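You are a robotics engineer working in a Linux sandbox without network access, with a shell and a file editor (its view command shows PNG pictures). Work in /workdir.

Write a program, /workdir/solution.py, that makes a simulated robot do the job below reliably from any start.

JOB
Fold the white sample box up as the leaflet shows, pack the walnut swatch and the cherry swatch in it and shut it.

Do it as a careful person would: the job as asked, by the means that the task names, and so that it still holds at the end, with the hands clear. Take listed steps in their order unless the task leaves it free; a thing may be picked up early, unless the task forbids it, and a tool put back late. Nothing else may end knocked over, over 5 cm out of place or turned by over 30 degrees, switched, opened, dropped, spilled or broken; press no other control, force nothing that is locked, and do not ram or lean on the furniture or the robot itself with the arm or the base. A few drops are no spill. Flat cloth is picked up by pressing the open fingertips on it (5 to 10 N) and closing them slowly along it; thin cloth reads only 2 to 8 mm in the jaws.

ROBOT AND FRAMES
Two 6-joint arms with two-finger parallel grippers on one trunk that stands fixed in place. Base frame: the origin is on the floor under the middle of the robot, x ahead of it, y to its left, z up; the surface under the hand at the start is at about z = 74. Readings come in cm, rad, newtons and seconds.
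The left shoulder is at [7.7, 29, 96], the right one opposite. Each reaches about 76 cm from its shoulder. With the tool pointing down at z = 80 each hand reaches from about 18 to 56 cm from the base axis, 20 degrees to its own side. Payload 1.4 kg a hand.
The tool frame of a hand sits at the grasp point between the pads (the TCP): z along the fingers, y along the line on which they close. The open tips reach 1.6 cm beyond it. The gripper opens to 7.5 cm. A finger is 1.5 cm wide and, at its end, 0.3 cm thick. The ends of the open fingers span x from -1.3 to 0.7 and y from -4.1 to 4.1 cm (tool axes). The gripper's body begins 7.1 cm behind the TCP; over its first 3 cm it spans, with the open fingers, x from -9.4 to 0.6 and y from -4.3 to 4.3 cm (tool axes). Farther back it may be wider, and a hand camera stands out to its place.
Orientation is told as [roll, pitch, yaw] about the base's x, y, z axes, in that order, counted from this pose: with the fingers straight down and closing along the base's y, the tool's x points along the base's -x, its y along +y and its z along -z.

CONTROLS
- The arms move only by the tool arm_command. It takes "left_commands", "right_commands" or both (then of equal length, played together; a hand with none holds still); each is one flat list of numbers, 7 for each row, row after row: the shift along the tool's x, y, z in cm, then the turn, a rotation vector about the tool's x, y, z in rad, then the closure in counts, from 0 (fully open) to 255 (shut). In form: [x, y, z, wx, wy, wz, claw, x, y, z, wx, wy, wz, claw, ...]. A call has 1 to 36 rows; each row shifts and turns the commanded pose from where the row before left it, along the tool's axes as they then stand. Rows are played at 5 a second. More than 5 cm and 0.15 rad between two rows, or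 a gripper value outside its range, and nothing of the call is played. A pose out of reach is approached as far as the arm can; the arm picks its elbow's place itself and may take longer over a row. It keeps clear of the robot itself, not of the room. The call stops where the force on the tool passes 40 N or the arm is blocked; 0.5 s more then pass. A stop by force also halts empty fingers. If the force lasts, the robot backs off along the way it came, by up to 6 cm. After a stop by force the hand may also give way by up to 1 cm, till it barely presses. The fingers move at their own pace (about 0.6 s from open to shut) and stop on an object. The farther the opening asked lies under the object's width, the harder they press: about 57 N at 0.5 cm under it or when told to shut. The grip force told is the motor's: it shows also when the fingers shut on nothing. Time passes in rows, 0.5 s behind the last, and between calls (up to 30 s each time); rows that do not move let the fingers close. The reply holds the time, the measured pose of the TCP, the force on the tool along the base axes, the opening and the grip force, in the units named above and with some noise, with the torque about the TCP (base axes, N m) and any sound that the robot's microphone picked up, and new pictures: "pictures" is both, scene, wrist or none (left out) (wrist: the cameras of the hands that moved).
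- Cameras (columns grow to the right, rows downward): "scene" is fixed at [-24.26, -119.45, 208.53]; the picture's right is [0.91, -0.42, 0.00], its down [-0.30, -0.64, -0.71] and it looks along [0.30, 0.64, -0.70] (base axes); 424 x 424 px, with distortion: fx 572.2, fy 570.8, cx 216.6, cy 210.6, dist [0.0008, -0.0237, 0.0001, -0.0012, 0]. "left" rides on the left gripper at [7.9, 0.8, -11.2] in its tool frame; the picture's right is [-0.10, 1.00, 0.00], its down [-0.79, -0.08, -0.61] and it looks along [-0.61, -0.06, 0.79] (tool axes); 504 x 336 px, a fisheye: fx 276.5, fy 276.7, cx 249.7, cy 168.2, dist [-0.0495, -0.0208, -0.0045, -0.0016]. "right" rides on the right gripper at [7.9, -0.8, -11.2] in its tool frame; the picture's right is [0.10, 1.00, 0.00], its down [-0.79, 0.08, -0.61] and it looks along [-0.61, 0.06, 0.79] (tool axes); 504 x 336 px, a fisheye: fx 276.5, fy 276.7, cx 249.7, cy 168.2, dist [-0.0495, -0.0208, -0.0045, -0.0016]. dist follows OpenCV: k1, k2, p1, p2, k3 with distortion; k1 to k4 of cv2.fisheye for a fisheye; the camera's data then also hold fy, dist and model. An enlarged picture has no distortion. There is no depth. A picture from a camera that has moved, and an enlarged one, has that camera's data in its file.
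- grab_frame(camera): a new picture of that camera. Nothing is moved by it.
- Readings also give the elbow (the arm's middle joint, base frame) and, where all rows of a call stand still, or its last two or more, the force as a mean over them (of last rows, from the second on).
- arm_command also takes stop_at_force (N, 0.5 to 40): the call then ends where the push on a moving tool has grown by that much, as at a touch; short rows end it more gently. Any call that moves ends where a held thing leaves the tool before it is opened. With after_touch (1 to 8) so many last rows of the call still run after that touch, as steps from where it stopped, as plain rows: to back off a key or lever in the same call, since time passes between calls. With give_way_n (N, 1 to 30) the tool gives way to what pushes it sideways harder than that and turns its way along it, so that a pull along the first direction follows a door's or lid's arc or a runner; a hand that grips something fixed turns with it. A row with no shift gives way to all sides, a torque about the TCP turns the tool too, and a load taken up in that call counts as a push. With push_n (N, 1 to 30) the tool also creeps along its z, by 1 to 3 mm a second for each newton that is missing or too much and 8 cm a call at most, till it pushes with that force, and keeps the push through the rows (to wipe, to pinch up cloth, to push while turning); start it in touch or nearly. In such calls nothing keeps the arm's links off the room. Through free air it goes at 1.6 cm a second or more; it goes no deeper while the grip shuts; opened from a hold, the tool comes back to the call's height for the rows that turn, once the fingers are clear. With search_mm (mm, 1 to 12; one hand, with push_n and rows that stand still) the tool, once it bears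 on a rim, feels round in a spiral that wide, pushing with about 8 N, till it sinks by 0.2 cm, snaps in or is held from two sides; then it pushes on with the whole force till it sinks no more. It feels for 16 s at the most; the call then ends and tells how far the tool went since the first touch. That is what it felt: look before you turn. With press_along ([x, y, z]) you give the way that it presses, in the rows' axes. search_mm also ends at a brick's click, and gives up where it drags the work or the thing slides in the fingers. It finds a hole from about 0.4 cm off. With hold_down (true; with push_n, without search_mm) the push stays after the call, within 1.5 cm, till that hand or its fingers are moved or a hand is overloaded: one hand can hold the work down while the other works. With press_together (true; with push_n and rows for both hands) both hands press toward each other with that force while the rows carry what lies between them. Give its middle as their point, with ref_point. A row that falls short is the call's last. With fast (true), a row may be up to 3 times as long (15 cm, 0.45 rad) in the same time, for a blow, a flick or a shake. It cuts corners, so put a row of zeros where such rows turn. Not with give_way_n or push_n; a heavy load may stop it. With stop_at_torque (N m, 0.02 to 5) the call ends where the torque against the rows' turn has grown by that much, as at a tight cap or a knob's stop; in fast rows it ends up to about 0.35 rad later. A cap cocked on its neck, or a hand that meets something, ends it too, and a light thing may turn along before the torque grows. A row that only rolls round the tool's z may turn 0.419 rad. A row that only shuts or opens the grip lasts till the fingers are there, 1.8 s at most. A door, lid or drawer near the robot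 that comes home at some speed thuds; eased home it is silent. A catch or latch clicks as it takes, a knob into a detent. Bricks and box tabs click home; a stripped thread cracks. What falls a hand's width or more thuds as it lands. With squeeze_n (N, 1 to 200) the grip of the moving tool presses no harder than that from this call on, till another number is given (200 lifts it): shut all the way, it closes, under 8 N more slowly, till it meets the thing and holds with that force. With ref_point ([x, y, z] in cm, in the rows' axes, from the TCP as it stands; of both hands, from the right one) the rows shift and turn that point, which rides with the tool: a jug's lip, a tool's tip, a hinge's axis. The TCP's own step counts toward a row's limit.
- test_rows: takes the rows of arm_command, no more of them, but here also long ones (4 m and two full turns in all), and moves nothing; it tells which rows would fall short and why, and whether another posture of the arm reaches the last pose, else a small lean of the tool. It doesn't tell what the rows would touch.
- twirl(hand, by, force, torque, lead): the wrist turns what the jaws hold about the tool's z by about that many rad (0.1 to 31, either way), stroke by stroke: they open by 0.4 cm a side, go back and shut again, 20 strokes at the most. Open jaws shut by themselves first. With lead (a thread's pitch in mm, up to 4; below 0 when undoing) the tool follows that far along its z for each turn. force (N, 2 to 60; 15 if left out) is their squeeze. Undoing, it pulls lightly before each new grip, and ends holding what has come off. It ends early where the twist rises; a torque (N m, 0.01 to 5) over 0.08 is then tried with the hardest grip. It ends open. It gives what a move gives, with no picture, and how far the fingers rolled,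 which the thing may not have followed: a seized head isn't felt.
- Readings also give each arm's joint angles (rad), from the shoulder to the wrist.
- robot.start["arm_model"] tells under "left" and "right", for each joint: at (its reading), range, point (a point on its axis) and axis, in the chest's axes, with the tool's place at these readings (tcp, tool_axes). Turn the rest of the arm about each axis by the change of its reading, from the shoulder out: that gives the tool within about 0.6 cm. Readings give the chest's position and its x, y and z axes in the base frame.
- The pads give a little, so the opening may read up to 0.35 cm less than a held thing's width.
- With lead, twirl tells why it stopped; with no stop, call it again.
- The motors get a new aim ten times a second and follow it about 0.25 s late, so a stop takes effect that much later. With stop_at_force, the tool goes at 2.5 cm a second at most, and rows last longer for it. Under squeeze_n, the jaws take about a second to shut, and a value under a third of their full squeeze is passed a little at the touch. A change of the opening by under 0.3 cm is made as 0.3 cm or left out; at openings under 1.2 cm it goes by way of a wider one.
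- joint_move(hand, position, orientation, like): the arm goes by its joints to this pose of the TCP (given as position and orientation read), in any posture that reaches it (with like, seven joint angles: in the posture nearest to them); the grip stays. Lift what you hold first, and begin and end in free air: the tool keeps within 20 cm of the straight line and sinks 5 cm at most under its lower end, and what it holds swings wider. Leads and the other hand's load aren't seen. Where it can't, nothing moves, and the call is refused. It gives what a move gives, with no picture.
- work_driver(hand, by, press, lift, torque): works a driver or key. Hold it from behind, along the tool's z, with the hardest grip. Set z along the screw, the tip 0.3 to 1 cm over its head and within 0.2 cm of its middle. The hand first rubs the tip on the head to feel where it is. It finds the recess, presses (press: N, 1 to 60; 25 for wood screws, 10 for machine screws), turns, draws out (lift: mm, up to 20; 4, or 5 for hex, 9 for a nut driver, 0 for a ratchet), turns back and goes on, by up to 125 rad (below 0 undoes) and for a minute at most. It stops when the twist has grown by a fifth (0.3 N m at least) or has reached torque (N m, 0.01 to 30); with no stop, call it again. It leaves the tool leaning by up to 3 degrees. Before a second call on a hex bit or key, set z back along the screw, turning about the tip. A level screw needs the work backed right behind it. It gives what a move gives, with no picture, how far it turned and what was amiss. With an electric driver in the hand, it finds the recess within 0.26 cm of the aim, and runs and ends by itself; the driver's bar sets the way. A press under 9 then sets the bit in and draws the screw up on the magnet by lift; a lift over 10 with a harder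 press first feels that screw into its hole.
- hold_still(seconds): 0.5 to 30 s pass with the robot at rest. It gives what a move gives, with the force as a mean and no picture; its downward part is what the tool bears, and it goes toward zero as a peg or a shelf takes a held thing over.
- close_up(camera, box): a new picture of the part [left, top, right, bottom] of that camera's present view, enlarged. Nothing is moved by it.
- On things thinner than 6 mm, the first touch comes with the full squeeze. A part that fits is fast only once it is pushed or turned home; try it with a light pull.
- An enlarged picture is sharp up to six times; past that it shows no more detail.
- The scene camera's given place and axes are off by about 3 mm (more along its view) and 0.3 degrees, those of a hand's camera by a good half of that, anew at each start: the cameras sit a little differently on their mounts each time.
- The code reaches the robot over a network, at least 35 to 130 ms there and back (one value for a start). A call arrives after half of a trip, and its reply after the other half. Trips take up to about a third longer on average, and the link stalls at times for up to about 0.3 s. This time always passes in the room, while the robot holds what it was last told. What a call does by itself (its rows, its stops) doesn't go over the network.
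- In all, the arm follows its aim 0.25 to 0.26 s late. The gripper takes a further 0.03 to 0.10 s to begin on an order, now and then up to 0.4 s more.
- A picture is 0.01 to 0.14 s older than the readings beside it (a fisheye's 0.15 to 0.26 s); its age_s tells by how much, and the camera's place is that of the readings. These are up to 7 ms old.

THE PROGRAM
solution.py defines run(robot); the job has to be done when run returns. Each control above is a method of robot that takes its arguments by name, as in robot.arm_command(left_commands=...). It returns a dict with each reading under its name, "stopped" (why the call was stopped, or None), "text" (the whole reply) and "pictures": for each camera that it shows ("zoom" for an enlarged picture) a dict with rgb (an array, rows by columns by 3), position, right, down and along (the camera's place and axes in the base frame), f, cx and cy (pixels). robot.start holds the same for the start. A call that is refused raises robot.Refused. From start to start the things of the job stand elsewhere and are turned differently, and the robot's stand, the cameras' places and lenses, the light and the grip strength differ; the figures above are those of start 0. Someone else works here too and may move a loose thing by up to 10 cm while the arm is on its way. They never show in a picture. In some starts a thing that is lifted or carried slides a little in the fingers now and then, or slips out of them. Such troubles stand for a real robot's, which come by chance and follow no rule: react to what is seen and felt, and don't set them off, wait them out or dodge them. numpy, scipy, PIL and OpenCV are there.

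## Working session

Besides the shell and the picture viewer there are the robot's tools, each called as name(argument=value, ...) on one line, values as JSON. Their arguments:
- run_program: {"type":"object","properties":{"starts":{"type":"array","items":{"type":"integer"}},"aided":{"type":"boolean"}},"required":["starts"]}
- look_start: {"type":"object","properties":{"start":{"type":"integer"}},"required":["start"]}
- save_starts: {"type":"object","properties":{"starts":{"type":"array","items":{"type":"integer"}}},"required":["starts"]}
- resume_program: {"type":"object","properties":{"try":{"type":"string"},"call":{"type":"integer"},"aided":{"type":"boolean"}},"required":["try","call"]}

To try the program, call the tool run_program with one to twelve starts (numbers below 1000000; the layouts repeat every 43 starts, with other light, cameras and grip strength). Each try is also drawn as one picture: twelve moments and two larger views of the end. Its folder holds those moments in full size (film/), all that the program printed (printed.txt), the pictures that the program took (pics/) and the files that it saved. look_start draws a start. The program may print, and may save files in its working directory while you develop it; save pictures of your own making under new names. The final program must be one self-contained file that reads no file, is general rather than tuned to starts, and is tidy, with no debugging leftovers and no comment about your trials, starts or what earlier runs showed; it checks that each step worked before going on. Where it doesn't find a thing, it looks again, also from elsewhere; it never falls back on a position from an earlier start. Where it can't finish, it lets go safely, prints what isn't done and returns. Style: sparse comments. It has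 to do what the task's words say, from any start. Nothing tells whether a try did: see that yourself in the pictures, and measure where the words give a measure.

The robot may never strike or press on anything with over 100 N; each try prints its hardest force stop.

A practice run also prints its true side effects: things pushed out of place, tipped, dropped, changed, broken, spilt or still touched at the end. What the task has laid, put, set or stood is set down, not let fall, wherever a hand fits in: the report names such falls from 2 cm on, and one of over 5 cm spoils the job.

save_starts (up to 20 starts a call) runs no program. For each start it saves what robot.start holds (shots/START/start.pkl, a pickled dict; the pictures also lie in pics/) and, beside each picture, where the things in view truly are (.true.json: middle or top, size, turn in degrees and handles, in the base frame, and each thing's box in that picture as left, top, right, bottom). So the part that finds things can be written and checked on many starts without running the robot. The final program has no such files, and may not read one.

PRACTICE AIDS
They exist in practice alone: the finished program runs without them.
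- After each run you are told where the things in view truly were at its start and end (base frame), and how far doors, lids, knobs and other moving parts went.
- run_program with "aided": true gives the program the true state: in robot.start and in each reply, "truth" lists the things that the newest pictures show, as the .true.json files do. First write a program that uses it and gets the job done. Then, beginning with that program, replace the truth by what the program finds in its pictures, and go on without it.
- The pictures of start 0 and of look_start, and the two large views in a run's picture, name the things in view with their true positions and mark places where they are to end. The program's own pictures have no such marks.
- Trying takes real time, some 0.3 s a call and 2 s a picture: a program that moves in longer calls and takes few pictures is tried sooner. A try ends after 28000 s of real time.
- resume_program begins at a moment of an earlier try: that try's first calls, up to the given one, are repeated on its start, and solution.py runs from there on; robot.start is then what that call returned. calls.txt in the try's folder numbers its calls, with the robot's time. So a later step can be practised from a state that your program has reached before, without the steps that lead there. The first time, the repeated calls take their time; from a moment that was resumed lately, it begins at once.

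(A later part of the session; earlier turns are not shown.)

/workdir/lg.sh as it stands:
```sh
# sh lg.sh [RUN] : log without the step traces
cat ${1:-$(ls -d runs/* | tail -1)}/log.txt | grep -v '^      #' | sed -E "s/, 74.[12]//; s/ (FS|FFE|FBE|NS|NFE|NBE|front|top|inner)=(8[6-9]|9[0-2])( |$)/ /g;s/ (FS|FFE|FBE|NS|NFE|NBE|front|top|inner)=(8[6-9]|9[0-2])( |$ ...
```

run_program(starts=[1,2,4,11,3,9], aided=true)

```text
start 1: the program ran to its end; ended at 996 s after 578 calls; force stops 1, the hardest at 40 N; side effects: none; picture: runs/067_start1/film.png
truly, at the start (base frame, cm): white sample box middle [37.0, 28.5, 74.1], turned 27.0 degrees; walnut swatch middle [22.5, -15.4, 74.8], turned -48.0 degrees; white sample box inside top [36.9, 28.6, 74.3], turned 27.0 degrees; cherry swatch middle [24.0, 6.8, 74.8], turned 144.0 degrees; white sample box back wall middle [32.1, 37.8, 74.1], turned to -0.0 degrees (shut 90.0, open 0.0); white sample box right side middle [47.7, 34.0, 74.1], turned to 0.0 degrees (shut 90.0, open 0.0); white sample box right back ear middle [42.8, 43.3, 74.1], turned to 0.0 degrees (shut 90.0, open 0.0); white sample box left side middle [26.3, 23.0, 74.1], turned to 0.0 degrees (shut 90.0, open 0.0); white sample box left front ear middle [31.2, 13.4, 74.1], turned to -0.0 degrees (shut 90.0, open 0.0); white sample box front wall middle [41.8, 19.1, 74.1], turned to -0.0 degrees (shut 90.0, open 0.0); white sample box left back ear middle [21.5, 32.3, 74.1], turned to 0.0 degrees (shut 90.0, open 0.0); white sample box lid middle [27.6, 46.7, 74.1], turned to 0.0 degrees (shut 90.0, open 0.0); white sample box wall top middle [43.0, 16.7, 74.1], turned to -0.0 degrees (shut 90.0, open 0.0); white sample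 box right front ear middle [52.6, 24.4, 74.1], turned to -0.0 degrees (shut 90.0, open 0.0); white sample box right lid wing middle [37.2, 52.0, 74.1], turned to 0.0 degrees (shut 90.0, open 0.0); white sample box inner wall middle [44.2, 14.4, 74.1], turned to 0.0 degrees (shut 90.0, open 0.0)
truly, at the end (base frame, cm): white sample box middle [39.8, -5.8, 74.1], turned 3.0 degrees; walnut swatch middle [30.7, -34.0, 74.8], turned 0.0 degrees; white sample box inside top [39.8, -5.6, 74.3], turned 3.0 degrees; cherry swatch middle [49.0, -33.8, 74.8], turned 180.0 degrees; white sample box lid flap middle [38.3, 23.5, 75.7], turned to 52.4 degrees (shut 90.0, open 0.0); white sample box left front ear middle [33.4, -14.0, 76.6], turned to 89.6 degrees (shut 90.0, open 0.0); white sample box left lid wing middle [27.8, 14.5, 74.2], turned to 0.5 degrees (shut 90.0, open 0.0); white sample box wall top middle [40.2, -13.6, 78.9], turned to 81.2 degrees (shut 90.0, open 0.0); white sample box lid middle [38.8, 14.7, 74.1], turned to -0.0 degrees (shut 90.0, open 0.0); white sample box front wall middle [40.2, -14.0, 76.5], turned to 89.4 degrees (shut 90.0, open 0.0); white sample box inner wall middle [40.2, -13.2, 76.6], turned to 97.8 degrees (shut 90.0, open 0.0); white sample box right lid wing middle [47.9, 15.5, 76.0], turned to 92.6 degrees (shut 90.0, open 0.0); white sample box right front ear middle [47.0, -13.3, 76.6], turned to 89.6 degrees (shut 90.0, open 0.0); white sample box left side middle [30.1, -6.3, 76.5], turned to 88.8 degrees (shut 90.0, open 0.0); white sample box back wall middle [39.3, 4.7, 74.1], turned to 0.0 degrees (shut 90.0, open 0.0); white sample box left back ear middle [32.4, 1.8, 76.6], turned to 87.5 degrees (shut 90.0, open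 0.0)
truly, parts that move: white sample box back wall turns from 90 (shut) to 0 (open) degrees: -0 at the start, -1.2 to 0.2 on the way, 0 at the end; white sample box right side turns from 90 (shut) to 0 (open) degrees: 0 at the start, 0 to 160.9 on the way, 88.8 at the end; white sample box right back ear turns from 90 (shut) to 0 (open) degrees: 0 at the start, -77.3 to 172 on the way, 91.4 at the end; white sample box left side turns from 90 (shut) to 0 (open) degrees: 0 at the start, 0 to 157.3 on the way, 88.8 at the end; white sample box left front ear turns from 90 (shut) to 0 (open) degrees: -0 at the start, -58.6 to 172 on the way, 89.6 at the end; white sample box front wall turns from 90 (shut) to 0 (open) degrees: -0 at the start, -0.2 to 90.6 on the way, 89.4 at the end; white sample box left back ear turns from 90 (shut) to 0 (open) degrees: 0 at the start, -66.4 to 172 on the way, 87.5 at the end; white sample box lid turns from 90 (shut) to 0 (open) degrees: 0 at the start, -0.3 to 0.8 on the way, -0 at the end
gave up in wings the near wing is out of reach

start 2: the program ran to its end; ended at 1586 s after 903 calls; force stops 1, the hardest at 40 N; side effects: none; picture: runs/067_start2/film.png
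truly, at the start (base frame, cm): white sample box middle [41.0, 10.6, 74.1], turned -29.0 degrees; walnut swatch middle [33.8, -26.5, 74.8], turned -171.0 degrees; white sample box inside top [41.1, 10.7, 74.3], turned -29.0 degrees; cherry swatch middle [37.3, -14.4, 74.8], turned 152.0 degrees; white sample box left side middle [30.5, 16.5, 74.1], turned to 0.0 degrees (shut 90.0, open 0.0); white sample box left front ear middle [25.3, 7.1, 74.1], turned to -0.0 degrees (shut 90.0, open 0.0); white sample box front wall middle [35.8, 1.4, 74.1], turned to -0.0 degrees (shut 90.0, open 0.0); white sample box wall top middle [34.5, -0.9, 74.1], turned to -0.0 degrees (shut 90.0, open 0.0); white sample box inner wall middle [33.2, -3.2, 74.1], turned to 0.0 degrees (shut 90.0, open 0.0); white sample box left back ear middle [35.7, 25.6, 74.1], turned to 0.0 degrees (shut 90.0, open 0.0); white sample box back wall middle [46.2, 19.7, 74.1], turned to -0.0 degrees (shut 90.0, open 0.0); white sample box right side middle [51.5, 4.7, 74.1], turned to 0.0 degrees (shut 90.0, open 0.0); white sample box right front ear middle [46.2, -4.7, 74.1], turned to -0.0 degrees (shut 90.0, open 0.0); white sample box right back ear middle [56.6, 13.8, 74.1], turned to 0.0 degrees (shut 90.0, open 0.0); white sample box left lid wing middle [41.6, 34.1, 74.1], turned to 0.0 degrees (shut 90.0, open 0.0); white sample box lid middle [51.1, 28.5, 74.1], turned to 0.0 degrees (shut 90.0, open 0.0)
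truly, at the end (base frame, cm): white sample box middle [36.6, -21.3, 74.1], turned -23.0 degrees; walnut swatch middle [40.3, -22.2, 75.1], turned -112.0 degrees; white sample box inside top [36.6, -21.2, 74.3], turned -23.0 degrees; cherry swatch middle [33.4, -19.2, 75.1], turned -112.0 degrees; white sample box wall top middle [33.5, -28.6, 78.8], turned to 93.5 degrees (shut 90.0, open 0.0); white sample box front wall middle [33.4, -28.9, 76.5], turned to 89.4 degrees (shut 90.0, open 0.0); white sample box inner wall middle [33.7, -28.2, 76.5], turned to 85.6 degrees (shut 90.0, open 0.0); white sample box right front ear middle [39.7, -31.2, 76.5], turned to 89.6 degrees (shut 90.0, open 0.0); white sample box left front ear middle [27.3, -26.0, 76.5], turned to 89.6 degrees (shut 90.0, open 0.0); white sample box right side middle [45.5, -25.1, 76.5], turned to 89.6 degrees (shut 90.0, open 0.0); white sample box left side middle [27.6, -17.6, 76.5], turned to 89.6 degrees (shut 90.0, open 0.0); white sample box right back ear middle [46.0, -16.9, 76.5], turned to 91.5 degrees (shut 90.0, open 0.0); white sample box lid flap middle [41.1, -10.5, 93.7], turned to 66.0 degrees (shut 90.0, open 0.0); white sample box right lid wing middle [49.1, -15.0, 85.7], turned to 92.7 degrees (shut 90.0, open 0.0); white sample box left back ear middle [33.1, -11.4, 76.5], turned to 88.8 degrees (shut 90.0, open 0.0); white sample box left lid wing middle [32.2, -7.9, 85.7], turned to 89.6 degrees (shut 90.0, open 0.0)
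truly, parts that move: white sample box left side turns from 90 (shut) to 0 (open) degrees: 0 at the start, 0 to 161.4 on the way, 89.6 at the end; white sample box left front ear turns from 90 (shut) to 0 (open) degrees: -0 at the start, -78.9 to 172 on the way, 89.6 at the end; white sample box front wall turns from 90 (shut) to 0 (open) degrees: -0 at the start, -0.3 to 90.6 on the way, 89.4 at the end; white sample box wall top turns from 90 (shut) to 0 (open) degrees: -0 at the start, -1.1 to 97.6 on the way, 93.5 at the end; white sample box inner wall turns from 90 (shut) to 0 (open) degrees: 0 at the start, 0 to 109.8 on the way, 85.6 at the end; white sample box left back ear turns from 90 (shut) to 0 (open) degrees: 0 at the start, -78.9 to 172 on the way, 88.8 at the end; white sample box back wall turns from 90 (shut) to 0 (open) degrees: -0 at the start, -0.4 to 90.6 on the way, 34.9 at the end; white sample box right side turns from 90 (shut) to 0 (open) degrees: 0 at the start, 0 to 154.7 on the way, 89.6 at the end
gave up in lid the box cannot be made out

start 4: the program ran to its end; ended at 1386 s after 796 calls; force stops 0; side effects: none; picture: runs/067_start4/film.png
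truly, at the start (base frame, cm): white sample box middle [31.6, 4.3, 74.1], turned -8.0 degrees; walnut swatch middle [24.8, -22.7, 74.8], turned -11.0 degrees; white sample box inside top [31.6, 4.5, 74.3], turned -8.0 degrees; cherry swatch middle [57.7, -10.7, 74.8], turned -110.0 degrees; white sample box left side middle [19.7, 5.9, 74.1], turned to 0.0 degrees (shut 90.0, open 0.0); white sample box back wall middle [33.0, 14.8, 74.1], turned to -0.0 degrees (shut 90.0, open 0.0); white sample box inner wall middle [29.5, -11.4, 74.1], turned to 0.0 degrees (shut 90.0, open 0.0); white sample box left back ear middle [21.1, 16.3, 74.1], turned to 0.0 degrees (shut 90.0, open 0.0); white sample box front wall middle [30.2, -6.1, 74.1], turned to -0.0 degrees (shut 90.0, open 0.0); white sample box right front ear middle [42.1, -7.9, 74.1], turned to -0.0 degrees (shut 90.0, open 0.0); white sample box wall top middle [29.8, -8.8, 74.1], turned to -0.0 degrees (shut 90.0, open 0.0); white sample box left front ear middle [18.3, -4.7, 74.1], turned to -0.0 degrees (shut 90.0, open 0.0); white sample box right side middle [43.5, 2.7, 74.1], turned to 0.0 degrees (shut 90.0, open 0.0); white sample box right back ear middle [44.9, 13.1, 74.1], turned to 0.0 degrees (shut 90.0, open 0.0); white sample box lid middle [34.3, 24.7, 74.1], turned to 0.0 degrees (shut 90.0, open 0.0); white sample box left lid wing middle [23.5, 26.4, 74.1], turned to 0.0 degrees (shut 90.0, open 0.0)
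truly, at the end (base frame, cm): white sample box middle [37.1, -8.2, 74.1], turned -24.0 degrees; walnut swatch middle [34.0, -6.3, 75.1], turned 68.0 degrees; white sample box inside top [37.2, -8.0, 74.3], turned -24.0 degrees; cherry swatch middle [41.0, -8.9, 75.1], turned -115.0 degrees; white sample box wall top middle [33.9, -15.3, 78.9], turned to 88.0 degrees (shut 90.0, open 0.0); white sample box right front ear middle [40.0, -18.1, 76.5], turned to 89.6 degrees (shut 90.0, open 0.0); white sample box front wall middle [33.7, -15.6, 76.5], turned to 89.4 degrees (shut 90.0, open 0.0); white sample box inner wall middle [34.0, -15.0, 76.6], turned to 91.1 degrees (shut 90.0, open 0.0); white sample box lid flap middle [34.2, -14.5, 76.3], turned to 84.7 degrees (shut 90.0, open 0.0); white sample box left front ear middle [27.7, -12.5, 76.5], turned to 89.6 degrees (shut 90.0, open 0.0); white sample box right side middle [45.9, -12.1, 76.5], turned to 90.4 degrees (shut 90.0, open 0.0); leaflet middle [63.9, 27.1, 87.3], turned -90.0 degrees; white sample box right lid wing middle [45.6, -11.5, 76.7], turned to 92.5 degrees (shut 90.0, open 0.0); white sample box lid middle [37.4, -7.5, 78.5], turned to 95.0 degrees (shut 90.0, open 0.0); white sample box left side middle [28.3, -4.2, 76.5], turned to 90.3 degrees (shut 90.0, open 0.0); white sample box left lid wing middle [28.9, -3.9, 76.7], turned to 89.7 degrees (shut 90.0, open 0.0)
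truly, parts that move: white sample box left side turns from 90 (shut) to 0 (open) degrees: 0 at the start, 0 to 161.2 on the way, 90.3 at the end; white sample box back wall turns from 90 (shut) to 0 (open) degrees: -0 at the start, -1.6 to 90.5 on the way, 87.5 at the end; white sample box inner wall turns from 90 (shut) to 0 (open) degrees: 0 at the start, 0 to 109.3 on the way, 91.1 at the end; white sample box left back ear turns from 90 (shut) to 0 (open) degrees: 0 at the start, -78.6 to 168.2 on the way, 89.4 at the end; white sample box front wall turns from 90 (shut) to 0 (open) degrees: -0 at the start, -0.4 to 90.6 on the way, 89.4 at the end; white sample box right front ear turns from 90 (shut) to 0 (open) degrees: -0 at the start, -77.8 to 172 on the way, 89.6 at the end; white sample box wall top turns from 90 (shut) to 0 (open) degrees: -0 at the start, -0.6 to 97.6 on the way, 88 at the end; white sample box left front ear turns from 90 (shut) to 0 (open) degrees: -0 at the start, -78.6 to 172 on the way, 89.6 at the end
finished

start 11: the program ran to its end; ended at 963 s after 571 calls; force stops 0; side effects: none; picture: runs/067_start11/film.png
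truly, at the start (base frame, cm): white sample box middle [41.9, 12.7, 74.1], turned -3.0 degrees; walnut swatch middle [37.3, -25.7, 74.8], turned -38.0 degrees; white sample box inside top [41.9, 12.9, 74.3], turned -3.0 degrees; cherry swatch middle [58.8, -20.7, 74.8], turned 63.0 degrees; white sample box left side middle [29.9, 13.2, 74.1], turned to 0.0 degrees (shut 90.0, open 0.0); white sample box left front ear middle [29.5, 2.5, 74.1], turned to -0.0 degrees (shut 90.0, open 0.0); white sample box left back ear middle [30.4, 23.7, 74.1], turned to 0.0 degrees (shut 90.0, open 0.0); white sample box front wall middle [41.5, 2.2, 74.1], turned to -0.0 degrees (shut 90.0, open 0.0); white sample box back wall middle [42.4, 23.2, 74.1], turned to -0.0 degrees (shut 90.0, open 0.0); white sample box wall top middle [41.3, -0.5, 74.1], turned to -0.0 degrees (shut 90.0, open 0.0); white sample box inner wall middle [41.2, -3.2, 74.1], turned to 0.0 degrees (shut 90.0, open 0.0); white sample box left lid wing middle [31.9, 34.0, 74.1], turned to 0.0 degrees (shut 90.0, open 0.0); white sample box right side middle [53.9, 12.1, 74.1], turned to 0.0 degrees (shut 90.0, open 0.0); white sample box lid middle [42.8, 33.2, 74.1], turned to 0.0 degrees (shut 90.0, open 0.0); white sample box right front ear middle [53.4, 1.4, 74.1], turned to -0.0 degrees (shut 90.0, open 0.0); white sample box right back ear middle [54.4, 22.6, 74.1], turned to 0.0 degrees (shut 90.0, open 0.0)
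truly, at the end (base frame, cm): white sample box middle [40.3, 14.3, 74.1], turned -1.0 degrees; walnut swatch middle [50.3, -36.5, 74.8], turned 0.0 degrees; white sample box inside top [40.4, 14.5, 74.3], turned -1.0 degrees; cherry swatch middle [36.3, -36.4, 74.8], turned 1.0 degrees; white sample box left lid wing middle [29.8, 35.4, 74.2], turned to 0.0 degrees (shut 90.0, open 0.0); white sample box lid flap middle [41.1, 44.4, 74.2], turned to 0.2 degrees (shut 90.0, open 0.0); white sample box lid middle [40.8, 34.9, 74.2], turned to -1.1 degrees (shut 90.0, open 0.0); white sample box left back ear middle [33.2, 22.4, 76.8], turned to 88.0 degrees (shut 90.0, open 0.0); white sample box back wall middle [40.6, 24.9, 74.2], turned to 0.9 degrees (shut 90.0, open 0.0); white sample box right lid wing middle [51.8, 34.9, 74.2], turned to 0.2 degrees (shut 90.0, open 0.0); white sample box right back ear middle [47.6, 22.0, 76.6], turned to 90.3 degrees (shut 90.0, open 0.0); white sample box left side middle [30.4, 14.6, 76.5], turned to 82.6 degrees (shut 90.0, open 0.0); white sample box right side middle [50.1, 14.1, 76.5], turned to 87.5 degrees (shut 90.0, open 0.0); white sample box left front ear middle [28.5, 4.4, 76.3], turned to -35.6 degrees (shut 90.0, open 0.0); white sample box right front ear middle [47.0, 6.4, 76.6], turned to 91.2 degrees (shut 90.0, open 0.0); white sample box front wall middle [40.1, 3.9, 74.7], turned to 13.7 degrees (shut 90.0, open 0.0)
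truly, parts that move: white sample box left side turns from 90 (shut) to 0 (open) degrees: 0 at the start, 0 to 159.4 on the way, 82.6 at the end; white sample box left front ear turns from 90 (shut) to 0 (open) degrees: -0 at the start, -69.5 to 0.1 on the way, -35.6 at the end; white sample box left back ear turns from 90 (shut) to 0 (open) degrees: 0 at the start, -69.4 to 172 on the way, 88 at the end; white sample box front wall turns from 90 (shut) to 0 (open) degrees: -0 at the start, -0.2 to 89.9 on the way, 13.7 at the end; white sample box back wall turns from 90 (shut) to 0 (open) degrees: -0 at the start, -1.1 to 16.9 on the way, 0.9 at the end; white sample box wall top turns from 90 (shut) to 0 (open) degrees: -0 at the start, -0.5 to 82.7 on the way, 32.5 at the end; white sample box inner wall turns from 90 (shut) to 0 (open) degrees: 0 at the start, 0 to 129.1 on the way, 47.1 at the end; white sample box left lid wing turns from 90 (shut) to 0 (open) degrees: 0 at the start, 0 to 0 on the way, 0 at the end
gave up in front the front wall would not stay folded

start 3: the program ran to its end; ended at 501 s after 305 calls; force stops 0; side effects: none; picture: runs/067_start3/film.png
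truly, at the start (base frame, cm): white sample box middle [51.2, 5.1, 74.1], turned 7.0 degrees; walnut swatch middle [36.1, -19.3, 74.8], turned -137.0 degrees; white sample box inside top [51.2, 5.3, 74.3], turned 7.0 degrees; cherry swatch middle [49.6, -21.4, 74.8], turned -44.0 degrees; white sample box lid flap middle [47.5, 35.0, 74.1], turned to 0.0 degrees (shut 90.0, open 0.0); white sample box left lid wing middle [37.7, 24.4, 74.1], turned to 0.0 degrees (shut 90.0, open 0.0); white sample box lid middle [48.7, 25.5, 74.1], turned to 0.0 degrees (shut 90.0, open 0.0); white sample box left back ear middle [38.0, 14.0, 74.1], turned to 0.0 degrees (shut 90.0, open 0.0)
truly, at the end (base frame, cm): white sample box middle [39.2, -2.1, 74.2], turned -18.0 degrees; walnut swatch middle [49.9, -37.0, 74.8], turned -179.0 degrees; white sample box inside top [39.2, -1.9, 74.3], turned -18.0 degrees; cherry swatch middle [35.7, -36.8, 74.8], turned 1.0 degrees; white sample box left lid wing middle [35.1, 21.1, 74.2], turned to 0.2 degrees (shut 90.0, open 0.0); white sample box lid flap middle [48.4, 26.5, 74.2], turned to 0.3 degrees (shut 90.0, open 0.0); white sample box inner wall middle [34.3, -17.1, 74.6], turned to 11.6 degrees (shut 90.0, open 0.0); white sample box wall top middle [35.1, -14.7, 74.2], turned to 0.4 degrees (shut 90.0, open 0.0); white sample box lid middle [45.5, 17.5, 74.1], turned to 0.0 degrees (shut 90.0, open 0.0); white sample box front wall middle [35.9, -12.1, 74.2], turned to -0.0 degrees (shut 90.0, open 0.0); white sample box right front ear middle [43.3, -11.6, 76.7], turned to 90.2 degrees (shut 90.0, open 0.0); white sample box left front ear middle [30.3, -7.4, 76.6], turned to 90.1 degrees (shut 90.0, open 0.0);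 white sample box left back ear middle [34.9, 7.6, 76.6], turned to 87.9 degrees (shut 90.0, open 0.0); white sample box back wall middle [42.4, 7.9, 74.2], turned to -0.0 degrees (shut 90.0, open 0.0); white sample box right lid wing middle [56.1, 14.4, 74.2], turned to 0.2 degrees (shut 90.0, open 0.0); white sample box left side middle [29.9, 0.9, 76.5], turned to 87.6 degrees (shut 90.0, open 0.0)
truly, parts that move: white sample box lid flap turns from 90 (shut) to 0 (open) degrees: 0 at the start, 0 to 0.3 on the way, 0.3 at the end; white sample box left lid wing turns from 90 (shut) to 0 (open) degrees: 0 at the start, 0 to 0.3 on the way, 0.2 at the end; white sample box lid turns from 90 (shut) to 0 (open) degrees: 0 at the start, -0.2 to 0.1 on the way, 0 at the end; white sample box left back ear turns from 90 (shut) to 0 (open) degrees: 0 at the start, -57 to 172 on the way, 87.9 at the end; white sample box left front ear turns from 90 (shut) to 0 (open) degrees: -0 at the start, -65.9 to 172 on the way, 90.1 at the end; white sample box inner wall turns from 90 (shut) to 0 (open) degrees: 0 at the start, 0 to 34.3 on the way, 11.6 at the end; white sample box wall top turns from 90 (shut) to 0 (open) degrees: -0 at the start, -0.7 to 5.1 on the way, 0.4 at the end; white sample box front wall turns from 90 (shut) to 0 (open) degrees: -0 at the start, -0.5 to 0.6 on the way, -0 at the end
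gave up in ears the far back ear is out of reach

start 9: the program ran to its end; ended at 470 s after 291 calls; force stops 0; side effects: none; picture: runs/067_start9/film.png
truly, at the start (base frame, cm): white sample box middle [45.2, -1.7, 74.1], turned -30.0 degrees; walnut swatch middle [41.2, -34.0, 74.8], turned 160.0 degrees; white sample box inside top [45.3, -1.6, 74.3], turned -30.0 degrees; cherry swatch middle [59.5, -25.9, 74.8], turned -142.0 degrees; white sample box left side middle [34.8, 4.2, 74.1], turned to 0.0 degrees (shut 90.0, open 0.0); white sample box left front ear middle [29.5, -5.1, 74.1], turned to -0.0 degrees (shut 90.0, open 0.0); white sample box left back ear middle [40.0, 13.3, 74.1], turned to 0.0 degrees (shut 90.0, open 0.0); white sample box inner wall middle [37.4, -15.5, 74.1], turned to 0.0 degrees (shut 90.0, open 0.0); white sample box wall top middle [38.7, -13.2, 74.1], turned to -0.0 degrees (shut 90.0, open 0.0); white sample box right front ear middle [50.3, -17.0, 74.1], turned to -0.0 degrees (shut 90.0, open 0.0); white sample box front wall middle [40.0, -10.9, 74.1], turned to -0.0 degrees (shut 90.0, open 0.0); white sample box back wall middle [50.4, 7.4, 74.1], turned to -0.0 degrees (shut 90.0, open 0.0); white sample box left lid wing middle [46.0, 21.8, 74.1], turned to 0.0 degrees (shut 90.0, open 0.0); white sample box lid middle [55.4, 16.1, 74.1], turned to 0.0 degrees (shut 90.0, open 0.0); white sample box right side middle [55.7, -7.7, 74.1], turned to 0.0 degrees (shut 90.0, open 0.0); white sample box right back ear middle [60.8, 1.4, 74.1], turned to 0.0 degrees (shut 90.0, open 0.0)
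truly, at the end (base frame, cm): white sample box middle [40.6, -1.9, 74.2], turned -17.0 degrees; walnut swatch middle [41.2, -34.0, 74.8], turned 160.0 degrees; white sample box inside top [40.6, -1.7, 74.3], turned -17.0 degrees; cherry swatch middle [54.7, -36.9, 74.8], turned -179.0 degrees; white sample box left lid wing middle [36.1, 21.3, 74.2], turned to 0.2 degrees (shut 90.0, open 0.0); white sample box inner wall middle [36.0, -17.0, 74.6], turned to 11.7 degrees (shut 90.0, open 0.0); white sample box lid flap middle [49.3, 26.9, 74.2], turned to 0.2 degrees (shut 90.0, open 0.0); white sample box wall top middle [36.7, -14.5, 74.2], turned to 0.3 degrees (shut 90.0, open 0.0); white sample box lid middle [46.6, 17.8, 74.1], turned to 0.0 degrees (shut 90.0, open 0.0); white sample box front wall middle [37.5, -11.9, 74.2], turned to 0.0 degrees (shut 90.0, open 0.0); white sample box right front ear middle [45.0, -11.4, 76.8], turned to 90.0 degrees (shut 90.0, open 0.0); white sample box left front ear middle [31.8, -7.3, 76.6], turned to 90.5 degrees (shut 90.0, open 0.0); white sample box left back ear middle [36.1, 7.8, 76.6], turned to 87.9 degrees (shut 90.0, open 0.0); white sample box back wall middle [43.6, 8.2, 74.2], turned to -0.0 degrees (shut 90.0, open 0.0); white sample box right lid wing middle [57.2, 14.9, 74.2], turned to 0.2 degrees (shut 90.0, open 0.0); white sample box left side middle [31.3, 1.0, 76.5], turned to 88.4 degrees (shut 90.0, open 0.0)
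truly, parts that move: white sample box left side turns from 90 (shut) to 0 (open) degrees: 0 at the start, 0 to 161.3 on the way, 88.4 at the end; white sample box left front ear turns from 90 (shut) to 0 (open) degrees: -0 at the start, -78.9 to 172 on the way, 90.5 at the end; white sample box left back ear turns from 90 (shut) to 0 (open) degrees: 0 at the start, -78.9 to 172 on the way, 87.9 at the end; white sample box inner wall turns from 90 (shut) to 0 (open) degrees: 0 at the start, 0 to 34.2 on the way, 11.7 at the end; white sample box wall top turns from 90 (shut) to 0 (open) degrees: -0 at the start, -0.5 to 3.9 on the way, 0.3 at the end; white sample box right front ear turns from 90 (shut) to 0 (open) degrees: -0 at the start, -38.9 to 172 on the way, 90 at the end; white sample box front wall turns from 90 (shut) to 0 (open) degrees: -0 at the start, -0.2 to 0.9 on the way, 0 at the end; white sample box back wall turns from 90 (shut) to 0 (open) degrees: -0 at the start, -0.3 to 0.8 on the way, -0 at the end
gave up in ears the far back ear is out of reach
```

View /workdir/runs/067_start4/film.png

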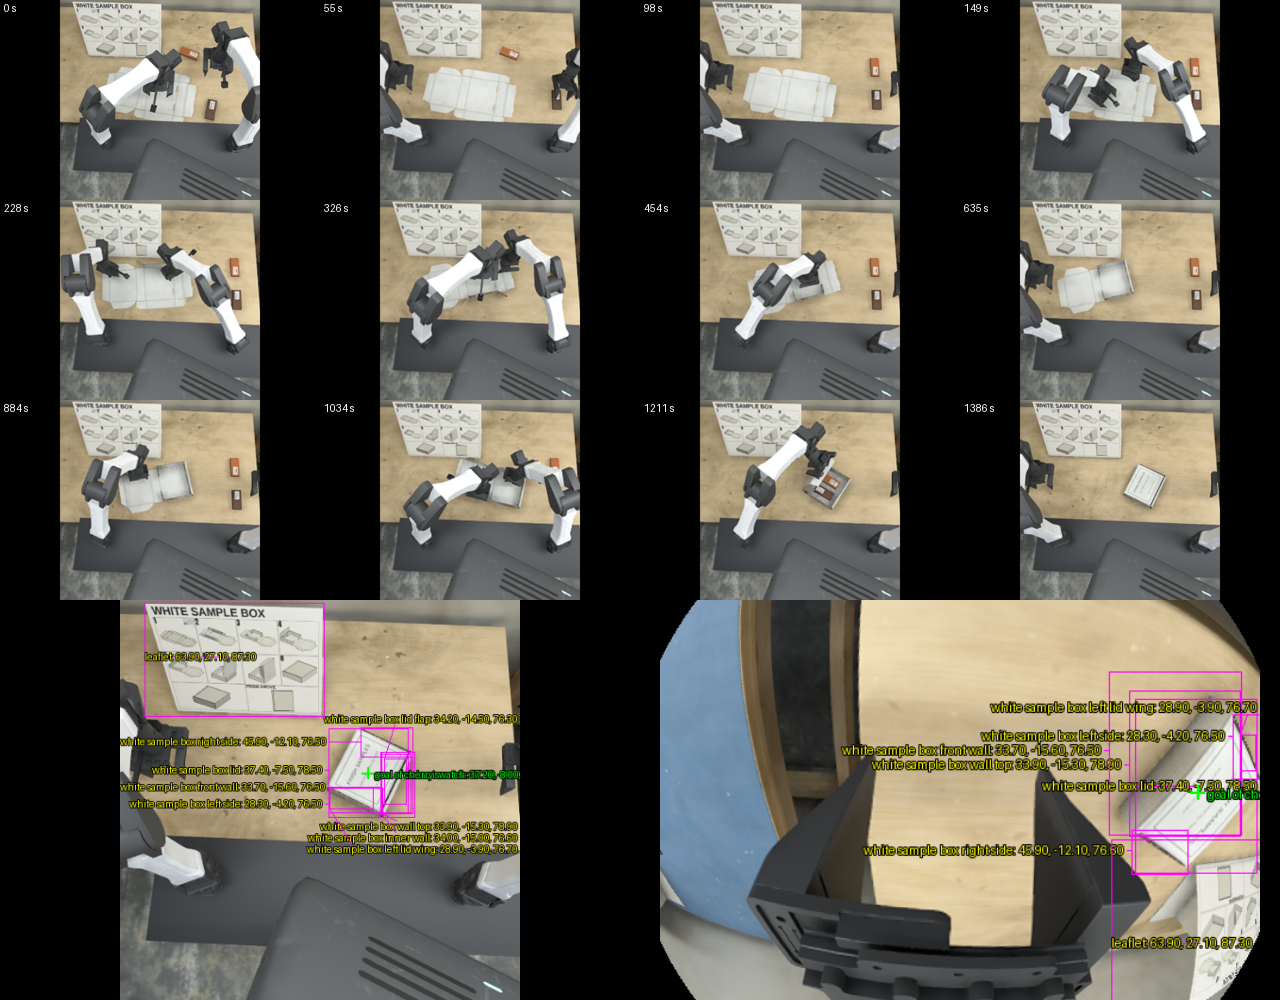

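```bash
cd /workdir; sh lg.sh runs/067_start4 | grep -v ' look ' | cut -c1-170
```

```text
== survey (real 0 s, cpu 1 s)
survey [31.44  4.18 -7.75] err(-0.2 -0.1 0)  z 74.14 leaflet [54.58 27.    0.  ] 0.80 table [ 15. -51.] [88. 75.] [array([-0.4, -0.6,  1.2, -0.1, -0.6, -2.8]), array([ 0.
   true walnut swatch [24.8, -22.7, 74.8] -11.0
   true cherry swatch [57.7, -10.7, 74.8] -110.0
  #2 spot [ 57.4  -11.04  71.9 ] 0.90 ('che', [57.7, -10.7, 74.8], -110.0, 0)
   note [ 57.4  -11.04  71.9 ] shade 0.34
  #2 spot [ 24.81 -22.58 -11.55] 0.83 ('wal', [24.8, -22.7, 74.8], -11.0, 0)
   note [ 24.81 -22.58 -11.55] shade 0.12
#10 = t=21  (31.6, 4.3, -8.0, 0) | est err(-0.2 -0.1 0) 
== clear (real 62 s, cpu 20 s)
#10 CARRY [ 24.81 -22.58 -11.55] shade 0.12 -> [ 50 -37   0]
  #13 spot [ 24.62 -22.77 -11.55] 0.97 ('wal', [24.8, -22.7, 74.8], -11.0, 0)
  #25 spot [ 30.61 -36.98   0.  ] 0.97 ('wal', [30.9, -36.9, 74.8], 0.0, 0)
   note [ 30.61 -36.98   0.  ] shade 0.08
   to [ 30 -37]
#25 = t=54  (31.6, 4.3, -8.0, 0) | est err(-0.2 -0.2 0) 
#25 CARRY [ 57.4  -11.04  71.9 ] shade 0.34 -> [ 50 -37   0]
  #27 spot [ 57.4  -10.73  67.57] 0.97 ('che', [57.7, -10.7, 74.8], -110.0, 0)
  #42 spot [ 49.6  -36.79  -2.25] 0.97 ('che', [50.1, -36.7, 74.8], -179.0, 0)
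   note [ 49.6  -36.79  -2.25] shade 0.54
   to [ 50 -37]
#42 = t=77  (31.6, 4.3, -8.0, 0) | est err(-0.2 -0.2 0) 
== inner (real 155 s, cpu 22 s)
#42 PINCH_UP inner: right ('inner', 2.4, -1, 0) merit 0.99 help None
  #54 NARROW 186/2 m6.9 inner [13.] [13.] true [12.] eye [-2.  9. 18.]
#54 = t=101 inner=12 (31.6, 4.3, -8.0, 0) | est err(-0.8 -0.4 0) 
== sides (real 202 s, cpu 24 s)
#54 PINCH_UP far side: right ('far side', -5.5, -1, 0) merit 0.95 help None
  #68 NARROW 356/11 m23.0 FS [16.] [15.] true [16.] eye [ 21. -16.  18.]
#68 = t=133 inner=12 FS=16 (31.8, 4.3, -8.0, 0) | est err(-0.5 -0.3 1) 
#68 CARRY_OVER far side: right ('far side', 180, -5.5, -1, 14, (12, 12)) merit 1.50 help (('base', np.float64(-5.0), 6), 25, 7.5, 60, -14, 60)
  #98 NARROW 397/43 m0.2 FS [ 86. -36. 103.] [ 87. -37. 103.] true [ 87. -38. -38.] eye [14. -6. 27.]
  #102 NARROW 177/0 m2.5 FS [ 86. -37. -38.] [ 87. -37. -38.] true [ 87. -38. -38.] eye [-6.  7. 25.]
#102 = t=182 inner=12 FFE=-38 FBE=-38 (31.7, 4.3, -8.0, 0) | est err(-0.5 -0.1 1) 
#102 MOVE [31.18  4.17 -7.44] -> [41.  6. 15.]
  #102 slide [9.82 1.83 0.  ] 22
  #116 slide [ 2.3 -0.4  0. ] 9
  #129 slide [1.21 0.31 0.  ] 2
#138 = t=249 inner=12 FFE=-37 FBE=-38 (41.7, 6.0, 13.0, 0) | est err(-0.3 0.2 1) 
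#138 PINCH_UP near side: left ('near side', 3, -1, 0) merit 1.50 help None
  #149 NARROW 343/20 m24.0 NS [14.] [14.] true [14.] eye [-28.   6.  18.]
#149 = t=274 inner=12 FFE=-37 FBE=-38 NS=14 (41.5, 5.9, 13.0, 0) | est err(-0.6 0.2 1) 
#149 CARRY_OVER near side: right ('near side', 180, -5.5, 1, 28, (12, 12)) merit 1.00 help (('base', np.float64(1.5), 6), 25, 7.5, 0, 0, 0)
  #180 NARROW 402/22 m1.0 NS [ 86. -36. -39.] [ 87. -37. -39.] true [ 88. -38. -38.] eye [-16.   3.  27.]
#180 = t=317 inner=12 FFE=-37 FBE=-37 NFE=-38 NBE=-38 (41.5, 5.9, 14.0, 0) | est err(-0.5 0.0 -0) inner=17/12
== ears (real 585 s, cpu 63 s)
#180 TURN_EAR near back ear: left ('near back ear', -1, 18) merit 1.50 help (('base', 4, np.float64(-10.0)), 16, 7.5, 270, -14, 270)
  #206 NARROW 183/25 m3.0 NBE [85. 90.] [86. 89.] true [85. 88.] eye [-7.  6. 28.]
#206 = t=360 inner=12 FFE=-37 FBE=-37 NFE=-38 NBE=85 (41.3, 5.1, 16.0, 0) | est err(-0.4 0.5 0) inner=17/12
#206 TURN_EAR far back ear: left ('far back ear', -1, 18) merit 1.50 help (('base', -4, np.float64(-10.0)), 16, 7.5, 270, -14, 270)
  #231 NARROW 334/37 m4.0 FBE [92. 87.] [91. 87.] true [92. 87.] eye [13.  8. 28.]
#231 = t=398 inner=12 FFE=-37 NFE=-38 NBE=85 (41.3, 5.1, 16.0, 0) | est err(-0.6 0.4 0) inner=18/12
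#231 TURN_EAR near front ear: right ('near front ear', 1, 15) merit 1.50 help (('base', 4, np.float64(10.0)), 16, 7.5, 330, 0, 330)
  #258 NARROW 387/16 m1.2 NFE [89. 88.] [89. 88.] true [88. 88.] eye [-14.   1.  27.]
#258 = t=440 inner=12 FFE=-37 NBE=85 (41.2, 5.1, 16.0, 0) | est err(-0.4 0.2 1) inner=19/12
#258 MOVE [40.82  5.25 16.66] -> [39.  2. 15.]
  #258 slide [-1.82 -3.25  0.  ] -2
#266 = t=454 inner=12 FFE=-37 NBE=85 (39.7, 2.6, 15.0, 0) | est err(-0.8 0.1 0) inner=19/12
#266 TURN_EAR far front ear: right ('far front ear', -1, 32) merit 1.46 help (('base', -4, np.float64(10.0)), 16, 7.5, 60, 0, 60)
  #295 NARROW 265/10 m6.4 FFE [83. 88.] [83. 88.] true [82. 88.] eye [ -4. -15.  24.]
#295 = t=498 inner=12 FFE=82 NBE=85 (39.7, 2.5, 15.0, 0) | est err(-0.5 0.2 0) 
== front (real 872 s, cpu 86 s)
#295 MOVE [39.24  2.69 15.01] -> [39. 10. 15.]
  #295 slide [-0.24  7.31  0.  ] -0
#305 = t=521 inner=12 FFE=82 NBE=85 (39.9, 8.7, 15.0, 0) | est err(-0.8 0.4 0) 
#305 CARRY_OVER front wall: right (-2.2, -1, 28) merit 0.86 help (('base', 0, 5.5), 25, 0.0, 315, 35, -90)
  #330 NARROW 439/27 m4.4 front [51.  3. 52.] [52.  2. 50.] true [47. 38. 18.] eye [-15. -13.  25.]
#330 = t=555 front=47 top=38 inner=18 NS=88 NBE=85 (40.0, 8.7, 15.0, 0) | est err(-0.4 0.2 0) front=52/47 top=2/38 inner=50/18
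#330 ROLL_OVER front wall: right (-2.2, -1, 0) merit 0.89 help (('base', 0, 5.5), 25, 0.0, 315, 35, -90)
  #360 NARROW 199/6 m0.4 front [ 90.  79. 100.] [ 90.  79. 100.] true [ 90.  78. 101.] eye [-15.  -3.  25.]
  #364 NARROW 102/2 m0.5 front [89. 78. 98.] [89. 78. 98.] true [ 90.  78. 101.] eye [ 3.  2. 28.]
  #368 NARROW 306/18 m0.5 front [89. 78. 97.] [90. 79. 97.] true [ 90.  78. 101.] eye [ -4. -21.  25.]
#368 = t=622 top=78 inner=101 NS=90 NBE=85 (40.0, 8.6, 15.0, 0) | est err(-0.4 0.3 1) inner=97/101 FFE=86/90
#368 LOCK front wall: left (-2.2, -1, 0) merit 1.37 help None
   !! #375 arm_command heard: click, click
  #390 NARROW 174/3 m0.3 front [90. 88. 92.] [90. 88. 92.] true [89. 89. 90.] eye [-2. -7. 29.]
  #393 NARROW 298/17 m0.3 front [90. 87. 91.] [91. 87. 91.] true [89. 89. 90.] eye [-20. -10.  20.]
  #396 NARROW 61/5 m2.6 front [ 90.  20. 116.] [ 90.  20. 116.] true [89. 89. 90.] eye [-10.   5.  25.]
#396 = t=679 FS=90 NFE=90 NBE=85 (39.9, 8.7, 15.0, 0) | est err(-0.3 0.2 1) top=20/89 inner=116/90 FFE=86/90
== wings (real 1171 s, cpu 136 s)
#396 MOVE [39.64  8.87 15.71] -> [39. -2. 15.]
  #396 slide [ -0.64 -10.87   0.  ] -1
  #406 slide [-0.25 -2.23  0.  ] 1
#414 = t=719 FS=90 NFE=90 NBE=85 (39.7, -1.8, 13.0, 0) | est err(-0.7 -0.0 -0) front=93/89 top=21/89 inner=116/90 FFE=86/90
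#414 PINCH_UP far wing: left ('far wing', 21, 1, -14) merit 1.18 help None
  #426 NARROW 144/2 m3.4 FW [16.] [15.] true [16.] eye [-11.   7.  18.]
#426 = t=748 FS=90 FW=16 NBE=85 (39.7, -2.1, 13.0, 0) | est err(-0.9 0.2 -1) front=94/89 top=21/89 inner=117/90 FFE=86/90
#426 CARRY_OVER far wing: left ('far wing', 180, 19.3, -1, -14, (12, 32)) merit 0.62 help (('lid', np.float64(-1.5), 17), 20, 7.5, 150, 0, 150)
  #459 NARROW 224/1 m6.4 FW [94.] [93.] true [94.] eye [ 6. 12. 28.]
#459 = t=797 FS=90 FW=94 NBE=85 (39.7, -2.1, 13.0, 0) | est err(-0.4 0.3 0) front=94/89 top=21/89 inner=117/90 FFE=86/90
#459 PINCH_UP tuck: left ('tuck', -5.5, 1, -14) merit 0.67 help None
  #470 NARROW 306/44 m13.7 tuck [18.] [17.] true [17.] eye [-6. 42. 18.]
#470 = t=822 tuck=17 FW=94 NBE=85 (39.7, -2.1, 13.0, 0) | est err(-0.5 0.3 0) front=97/89 top=19/89 inner=113/90 FFE=86/90
#470 CARRY_OVER tuck: left ('tuck', 108, 3, 1, 0, (12, 32)) merit 1.27 help (('lid', -4.5, 16), 20, 7.5, 120, 28, 120)
  #495 NARROW 323/7 m14.0 tuck [54.] [54.] true [53.] eye [-6. 28. 26.]
#495 = t=862 tuck=53 FW=94 NBE=85 (39.7, -2.1, 13.0, 0) | est err(-0.6 0.1 -0) front=96/89 top=19/89 inner=113/90 FFE=86/90
#495 MOVE [39.13 -2.01 12.88] -> [ 35. -10. -15.]
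  #495 slide [-4.13 -7.99  0.  ] -28
  #509 slide [-1.84 -2.05  0.  ] -9
#522 = t=923 tuck=53 FW=94 NBE=85 (36.2, -10.0, -12.0, 0) | est err(-0.6 -0.0 0) top=20/89 inner=113/90 FFE=86/90
#522 PINCH_UP near wing: left ('near wing', 24.5, 1, 14) merit 0.48 help None
  #534 NARROW 271/26 m0.6 NW [14.] [14.] true [13.] eye [-28.  10.  18.]
  #537 NARROW 261/85 m1.0 NW [12.] [13.] true [13.] eye [-21.  29.  18.]
  #541 NARROW 250/10 m4.2 NW [14.] [14.] true [13.] eye [-14.  -6.  18.]
#541 = t=960 tuck=53 FW=94 NBE=85 NW=13 (36.2, -10.0, -12.0, 0) | est err(-0.6 0.1 0) front=93/89 top=20/89 inner=113/90 FFE=85/90
#541 CARRY_OVER near wing: left ('near wing', 180, 24.5, 1, 0, (12, 32)) merit 1.34 help (('lid', np.float64(1.5), 17), 20, 7.5, 150, 28, 150)
  #574 NARROW 365/11 m4.3 NW [91.] [91.] true [92.] eye [-14.   8.  27.]
#574 = t=1006 tuck=53 FW=94 NBE=85 NW=92 (36.3, -9.9, -12.0, 0) | est err(-0.4 0.0 -0) top=20/89 inner=113/90 FFE=85/90
== back (real 1645 s, cpu 195 s)
#574 LIFT back wall: left ('near wing', -1, 0) merit 1.50 help (('base', 4, -2), 14, 0.0, 90, 20, 90)
  #594 NARROW 220/15 m1.4 back [13.  0.] [14. -1.] true [14. -1.] eye [ 4. -9. 18.]
#594 = t=1040 back=14 tuck=53 FW=94 NW=90 (36.3, -9.9, -12.0, 0) | est err(-0.5 0.0 0) top=21/89 inner=113/90 FFE=85/90
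#594 SWING back wall: left (-3, -90, 55, False) merit 1.02 help (('base', 0, -2), 14, 0.0, 90, 20, 90)
  #614 NARROW 166/66 m0.2 back [11. 35.] [11. 34.] true [33.  0.] eye [-4. 31. 22.]
  #617 NARROW 243/99 m2.2 back [14. 29.] [14. 29.] true [33.  0.] eye [ 7. 30. 21.]
#617 = t=1079 back=33 tuck=42 FW=94 NW=90 (36.3, -9.9, -12.0, 0) | est err(-0.5 -0.1 0) back=14/33 top=24/89 inner=114/90 lid=29/0 FFE=85/90 tuck=51/42
== pack (real 1777 s, cpu 211 s)
  #620 spot [ 30.44 -37.19   0.  ] 0.97 ('wal', [30.9, -36.9, 74.8], 0.0, 0)
   note [ 30.44 -37.19   0.  ] shade 0.04
#620 = t=1092 back=33 tuck=42 FW=94 NW=90 (36.3, -9.9, -12.0, 0) | est err(-0.4 -0.0 0) back=13/33 top=24/89 inner=113/90 lid=31/0 FFE=85/90 tuck=52/42
  #622 spot [ 49.6  -36.81  -2.6 ] 0.97 ('che', [50.1, -36.7, 74.8], -179.0, 0)
   note [ 49.6  -36.81  -2.6 ] shade 0.38
#622 = t=1096 back=33 tuck=42 FW=94 NW=90 (36.3, -9.9, -12.0, 0) | est err(-0.4 -0.1 0) back=13/33 top=25/89 inner=114/90 lid=31/0 FFE=85/90 tuck=52/42
#622 CARRY [ 30.44 -37.19   0.  ] shade 0.04 -> [32.46 -8.25 78.04]
  #624 spot [ 30.38 -37.06  -2.6 ] 0.97 ('wal', [30.9, -36.9, 74.8], 0.0, 0)
  #642 spot [32.46 -8.46 80.99] 0.82 ('wal', [32.8, -8.6, 75.1], 80.0, 0)
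   note [32.46 -8.46 80.99] shade 0.12
   to [32.46 -8.25]
#642 = t=1124 back=33 tuck=42 FW=94 NW=90 (36.3, -9.9, -12.0, 0) | est err(-0.5 -0.0 0) back=13/33 top=25/89 inner=114/90 lid=31/0 FFE=85/90 tuck=51/42
#642 CARRY [ 49.6  -36.81  -2.6 ] shade 0.38 -> [39.66 -9.69 78.05]
  #644 spot [ 49.42 -36.62  -2.6 ] 0.97 ('che', [50.1, -36.7, 74.8], -179.0, 0)
  #660 spot [39.63 -9.5  80.64] 0.89 ('che', [40.1, -9.7, 75.1], -102.0, 0)
   note [39.63 -9.5  80.64] shade 0.41
   to [39.66 -9.69]
#660 = t=1149 back=33 tuck=42 FW=94 NW=90 (36.3, -9.9, -12.0, 0) | est err(-0.5 -0.0 0) back=13/33 top=25/89 inner=114/90 lid=31/0 FFE=85/90 tuck=51/42
== lid (real 1867 s, cpu 215 s)
#660 SHUT lid: left (0, -30, 55, True) merit 1.30 help (0, -1, 0)
  #703 NARROW 124/33 m0.6 back [66. 50. 90.] [67. 50. 90.] true [65. 52. 64.] eye [-13.  16.  21.]
  #706 NARROW 1/76 UNSOUND m1.6 back [38. 84. 90.] [37. 84. 90.] true [48. 58. 80.] eye [ 9. 20. 22.]
  #710 NARROW 25/278 UNSOUND m2.0 back [67. 50.  3.] [70. 52.  3.] true [48. 41. 65.] eye [-11.  -8.  26.]
#710 = t=1226 back=48 lid=41 tuck=65 FW=94 NW=90 (36.7, -9.9, -30.0, 0) | est err(-1.7 -1.6 22) back=67/48 top=25/89 inner=114/90 lid=50/41 FFE=85/90 tuck=90/65
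#710 SHUT lid: left (0, -30, 48, True) merit 1.24 help (0, -1, 0)
#717 TROUBLE Trouble('the box is not where it was') t=1246 back=37 lid=49 tuck=65 FW=94 NW=90 (37.1, -10.2, -32.0, 0)
  #724 NARROW 119/102 UNSOUND m1.6 back [ 5. 92. 18.] [ 5. 93. 18.] true [38. 39. 65.] eye [  1. -16.  25.]
  #728 NARROW 206/34 m7.2 back [28. 55. 57.] [29. 54. 58.] true [38. 39. 65.] eye [-11.  13.  30.]
#728 = t=1269 back=38 lid=39 tuck=65 FW=94 NW=90 (36.9, -9.6, -28.0, 0) | est err(0.4 1.4 0) back=29/38 top=24/89 inner=114/90 lid=54/39 FFE=85/90 tuck=58/65
#728 SHUT lid: left (-3, 0, 48, True) merit 0.41 help (0, -1, -14)
  #774 NARROW 229/14 m9.5 back [85. 87. 90.] [86. 86. 90.] true [87. 85. 91.] eye [-14.  -6.  26.]
#774 = t=1328 back=87 lid=85 tuck=91 FW=92 NW=90 (37.1, -8.1, -24.0, 0) | est err(-0.3 0.3 -1) NBE=86/89 top=24/88 inner=115/91 FFE=85/90
#774 PRESS_FLUSH lid: right (0, -1, 0) merit 1.50 help None
  #787 NARROW 284/16 m0.8 back [86. 95. 88.] [87. 95. 88.] true [88. 95. 85.] eye [-14.  -7.  24.]
  #791 NARROW 162/26 m0.6 back [86. 97. 87.] [88. 97. 87.] true [88. 95. 85.] eye [-16.  13.  20.]
  #795 NARROW 187/67 m4.1 back [85. 95. 87.] [85. 96. 87.] true [88. 95. 85.] eye [12. -8. 25.]
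#795 = t=1371 back=88 lid=95 tuck=85 FW=92 NW=90 (37.1, -8.2, -24.0, 0) | est err(-0.4 0.1 -0) NBE=85/89 top=23/88 FS=95/90 inner=117/91 FFE=85/90
FINISHED t=1371 back=88 lid=95 tuck=85 FW=92 NW=90 (37.1, -8.2, -24.0, 0)
END t=1386 back=88 lid=95 tuck=85 FW=92 NW=90 (37.1, -8.2, -24.0, 0)
```

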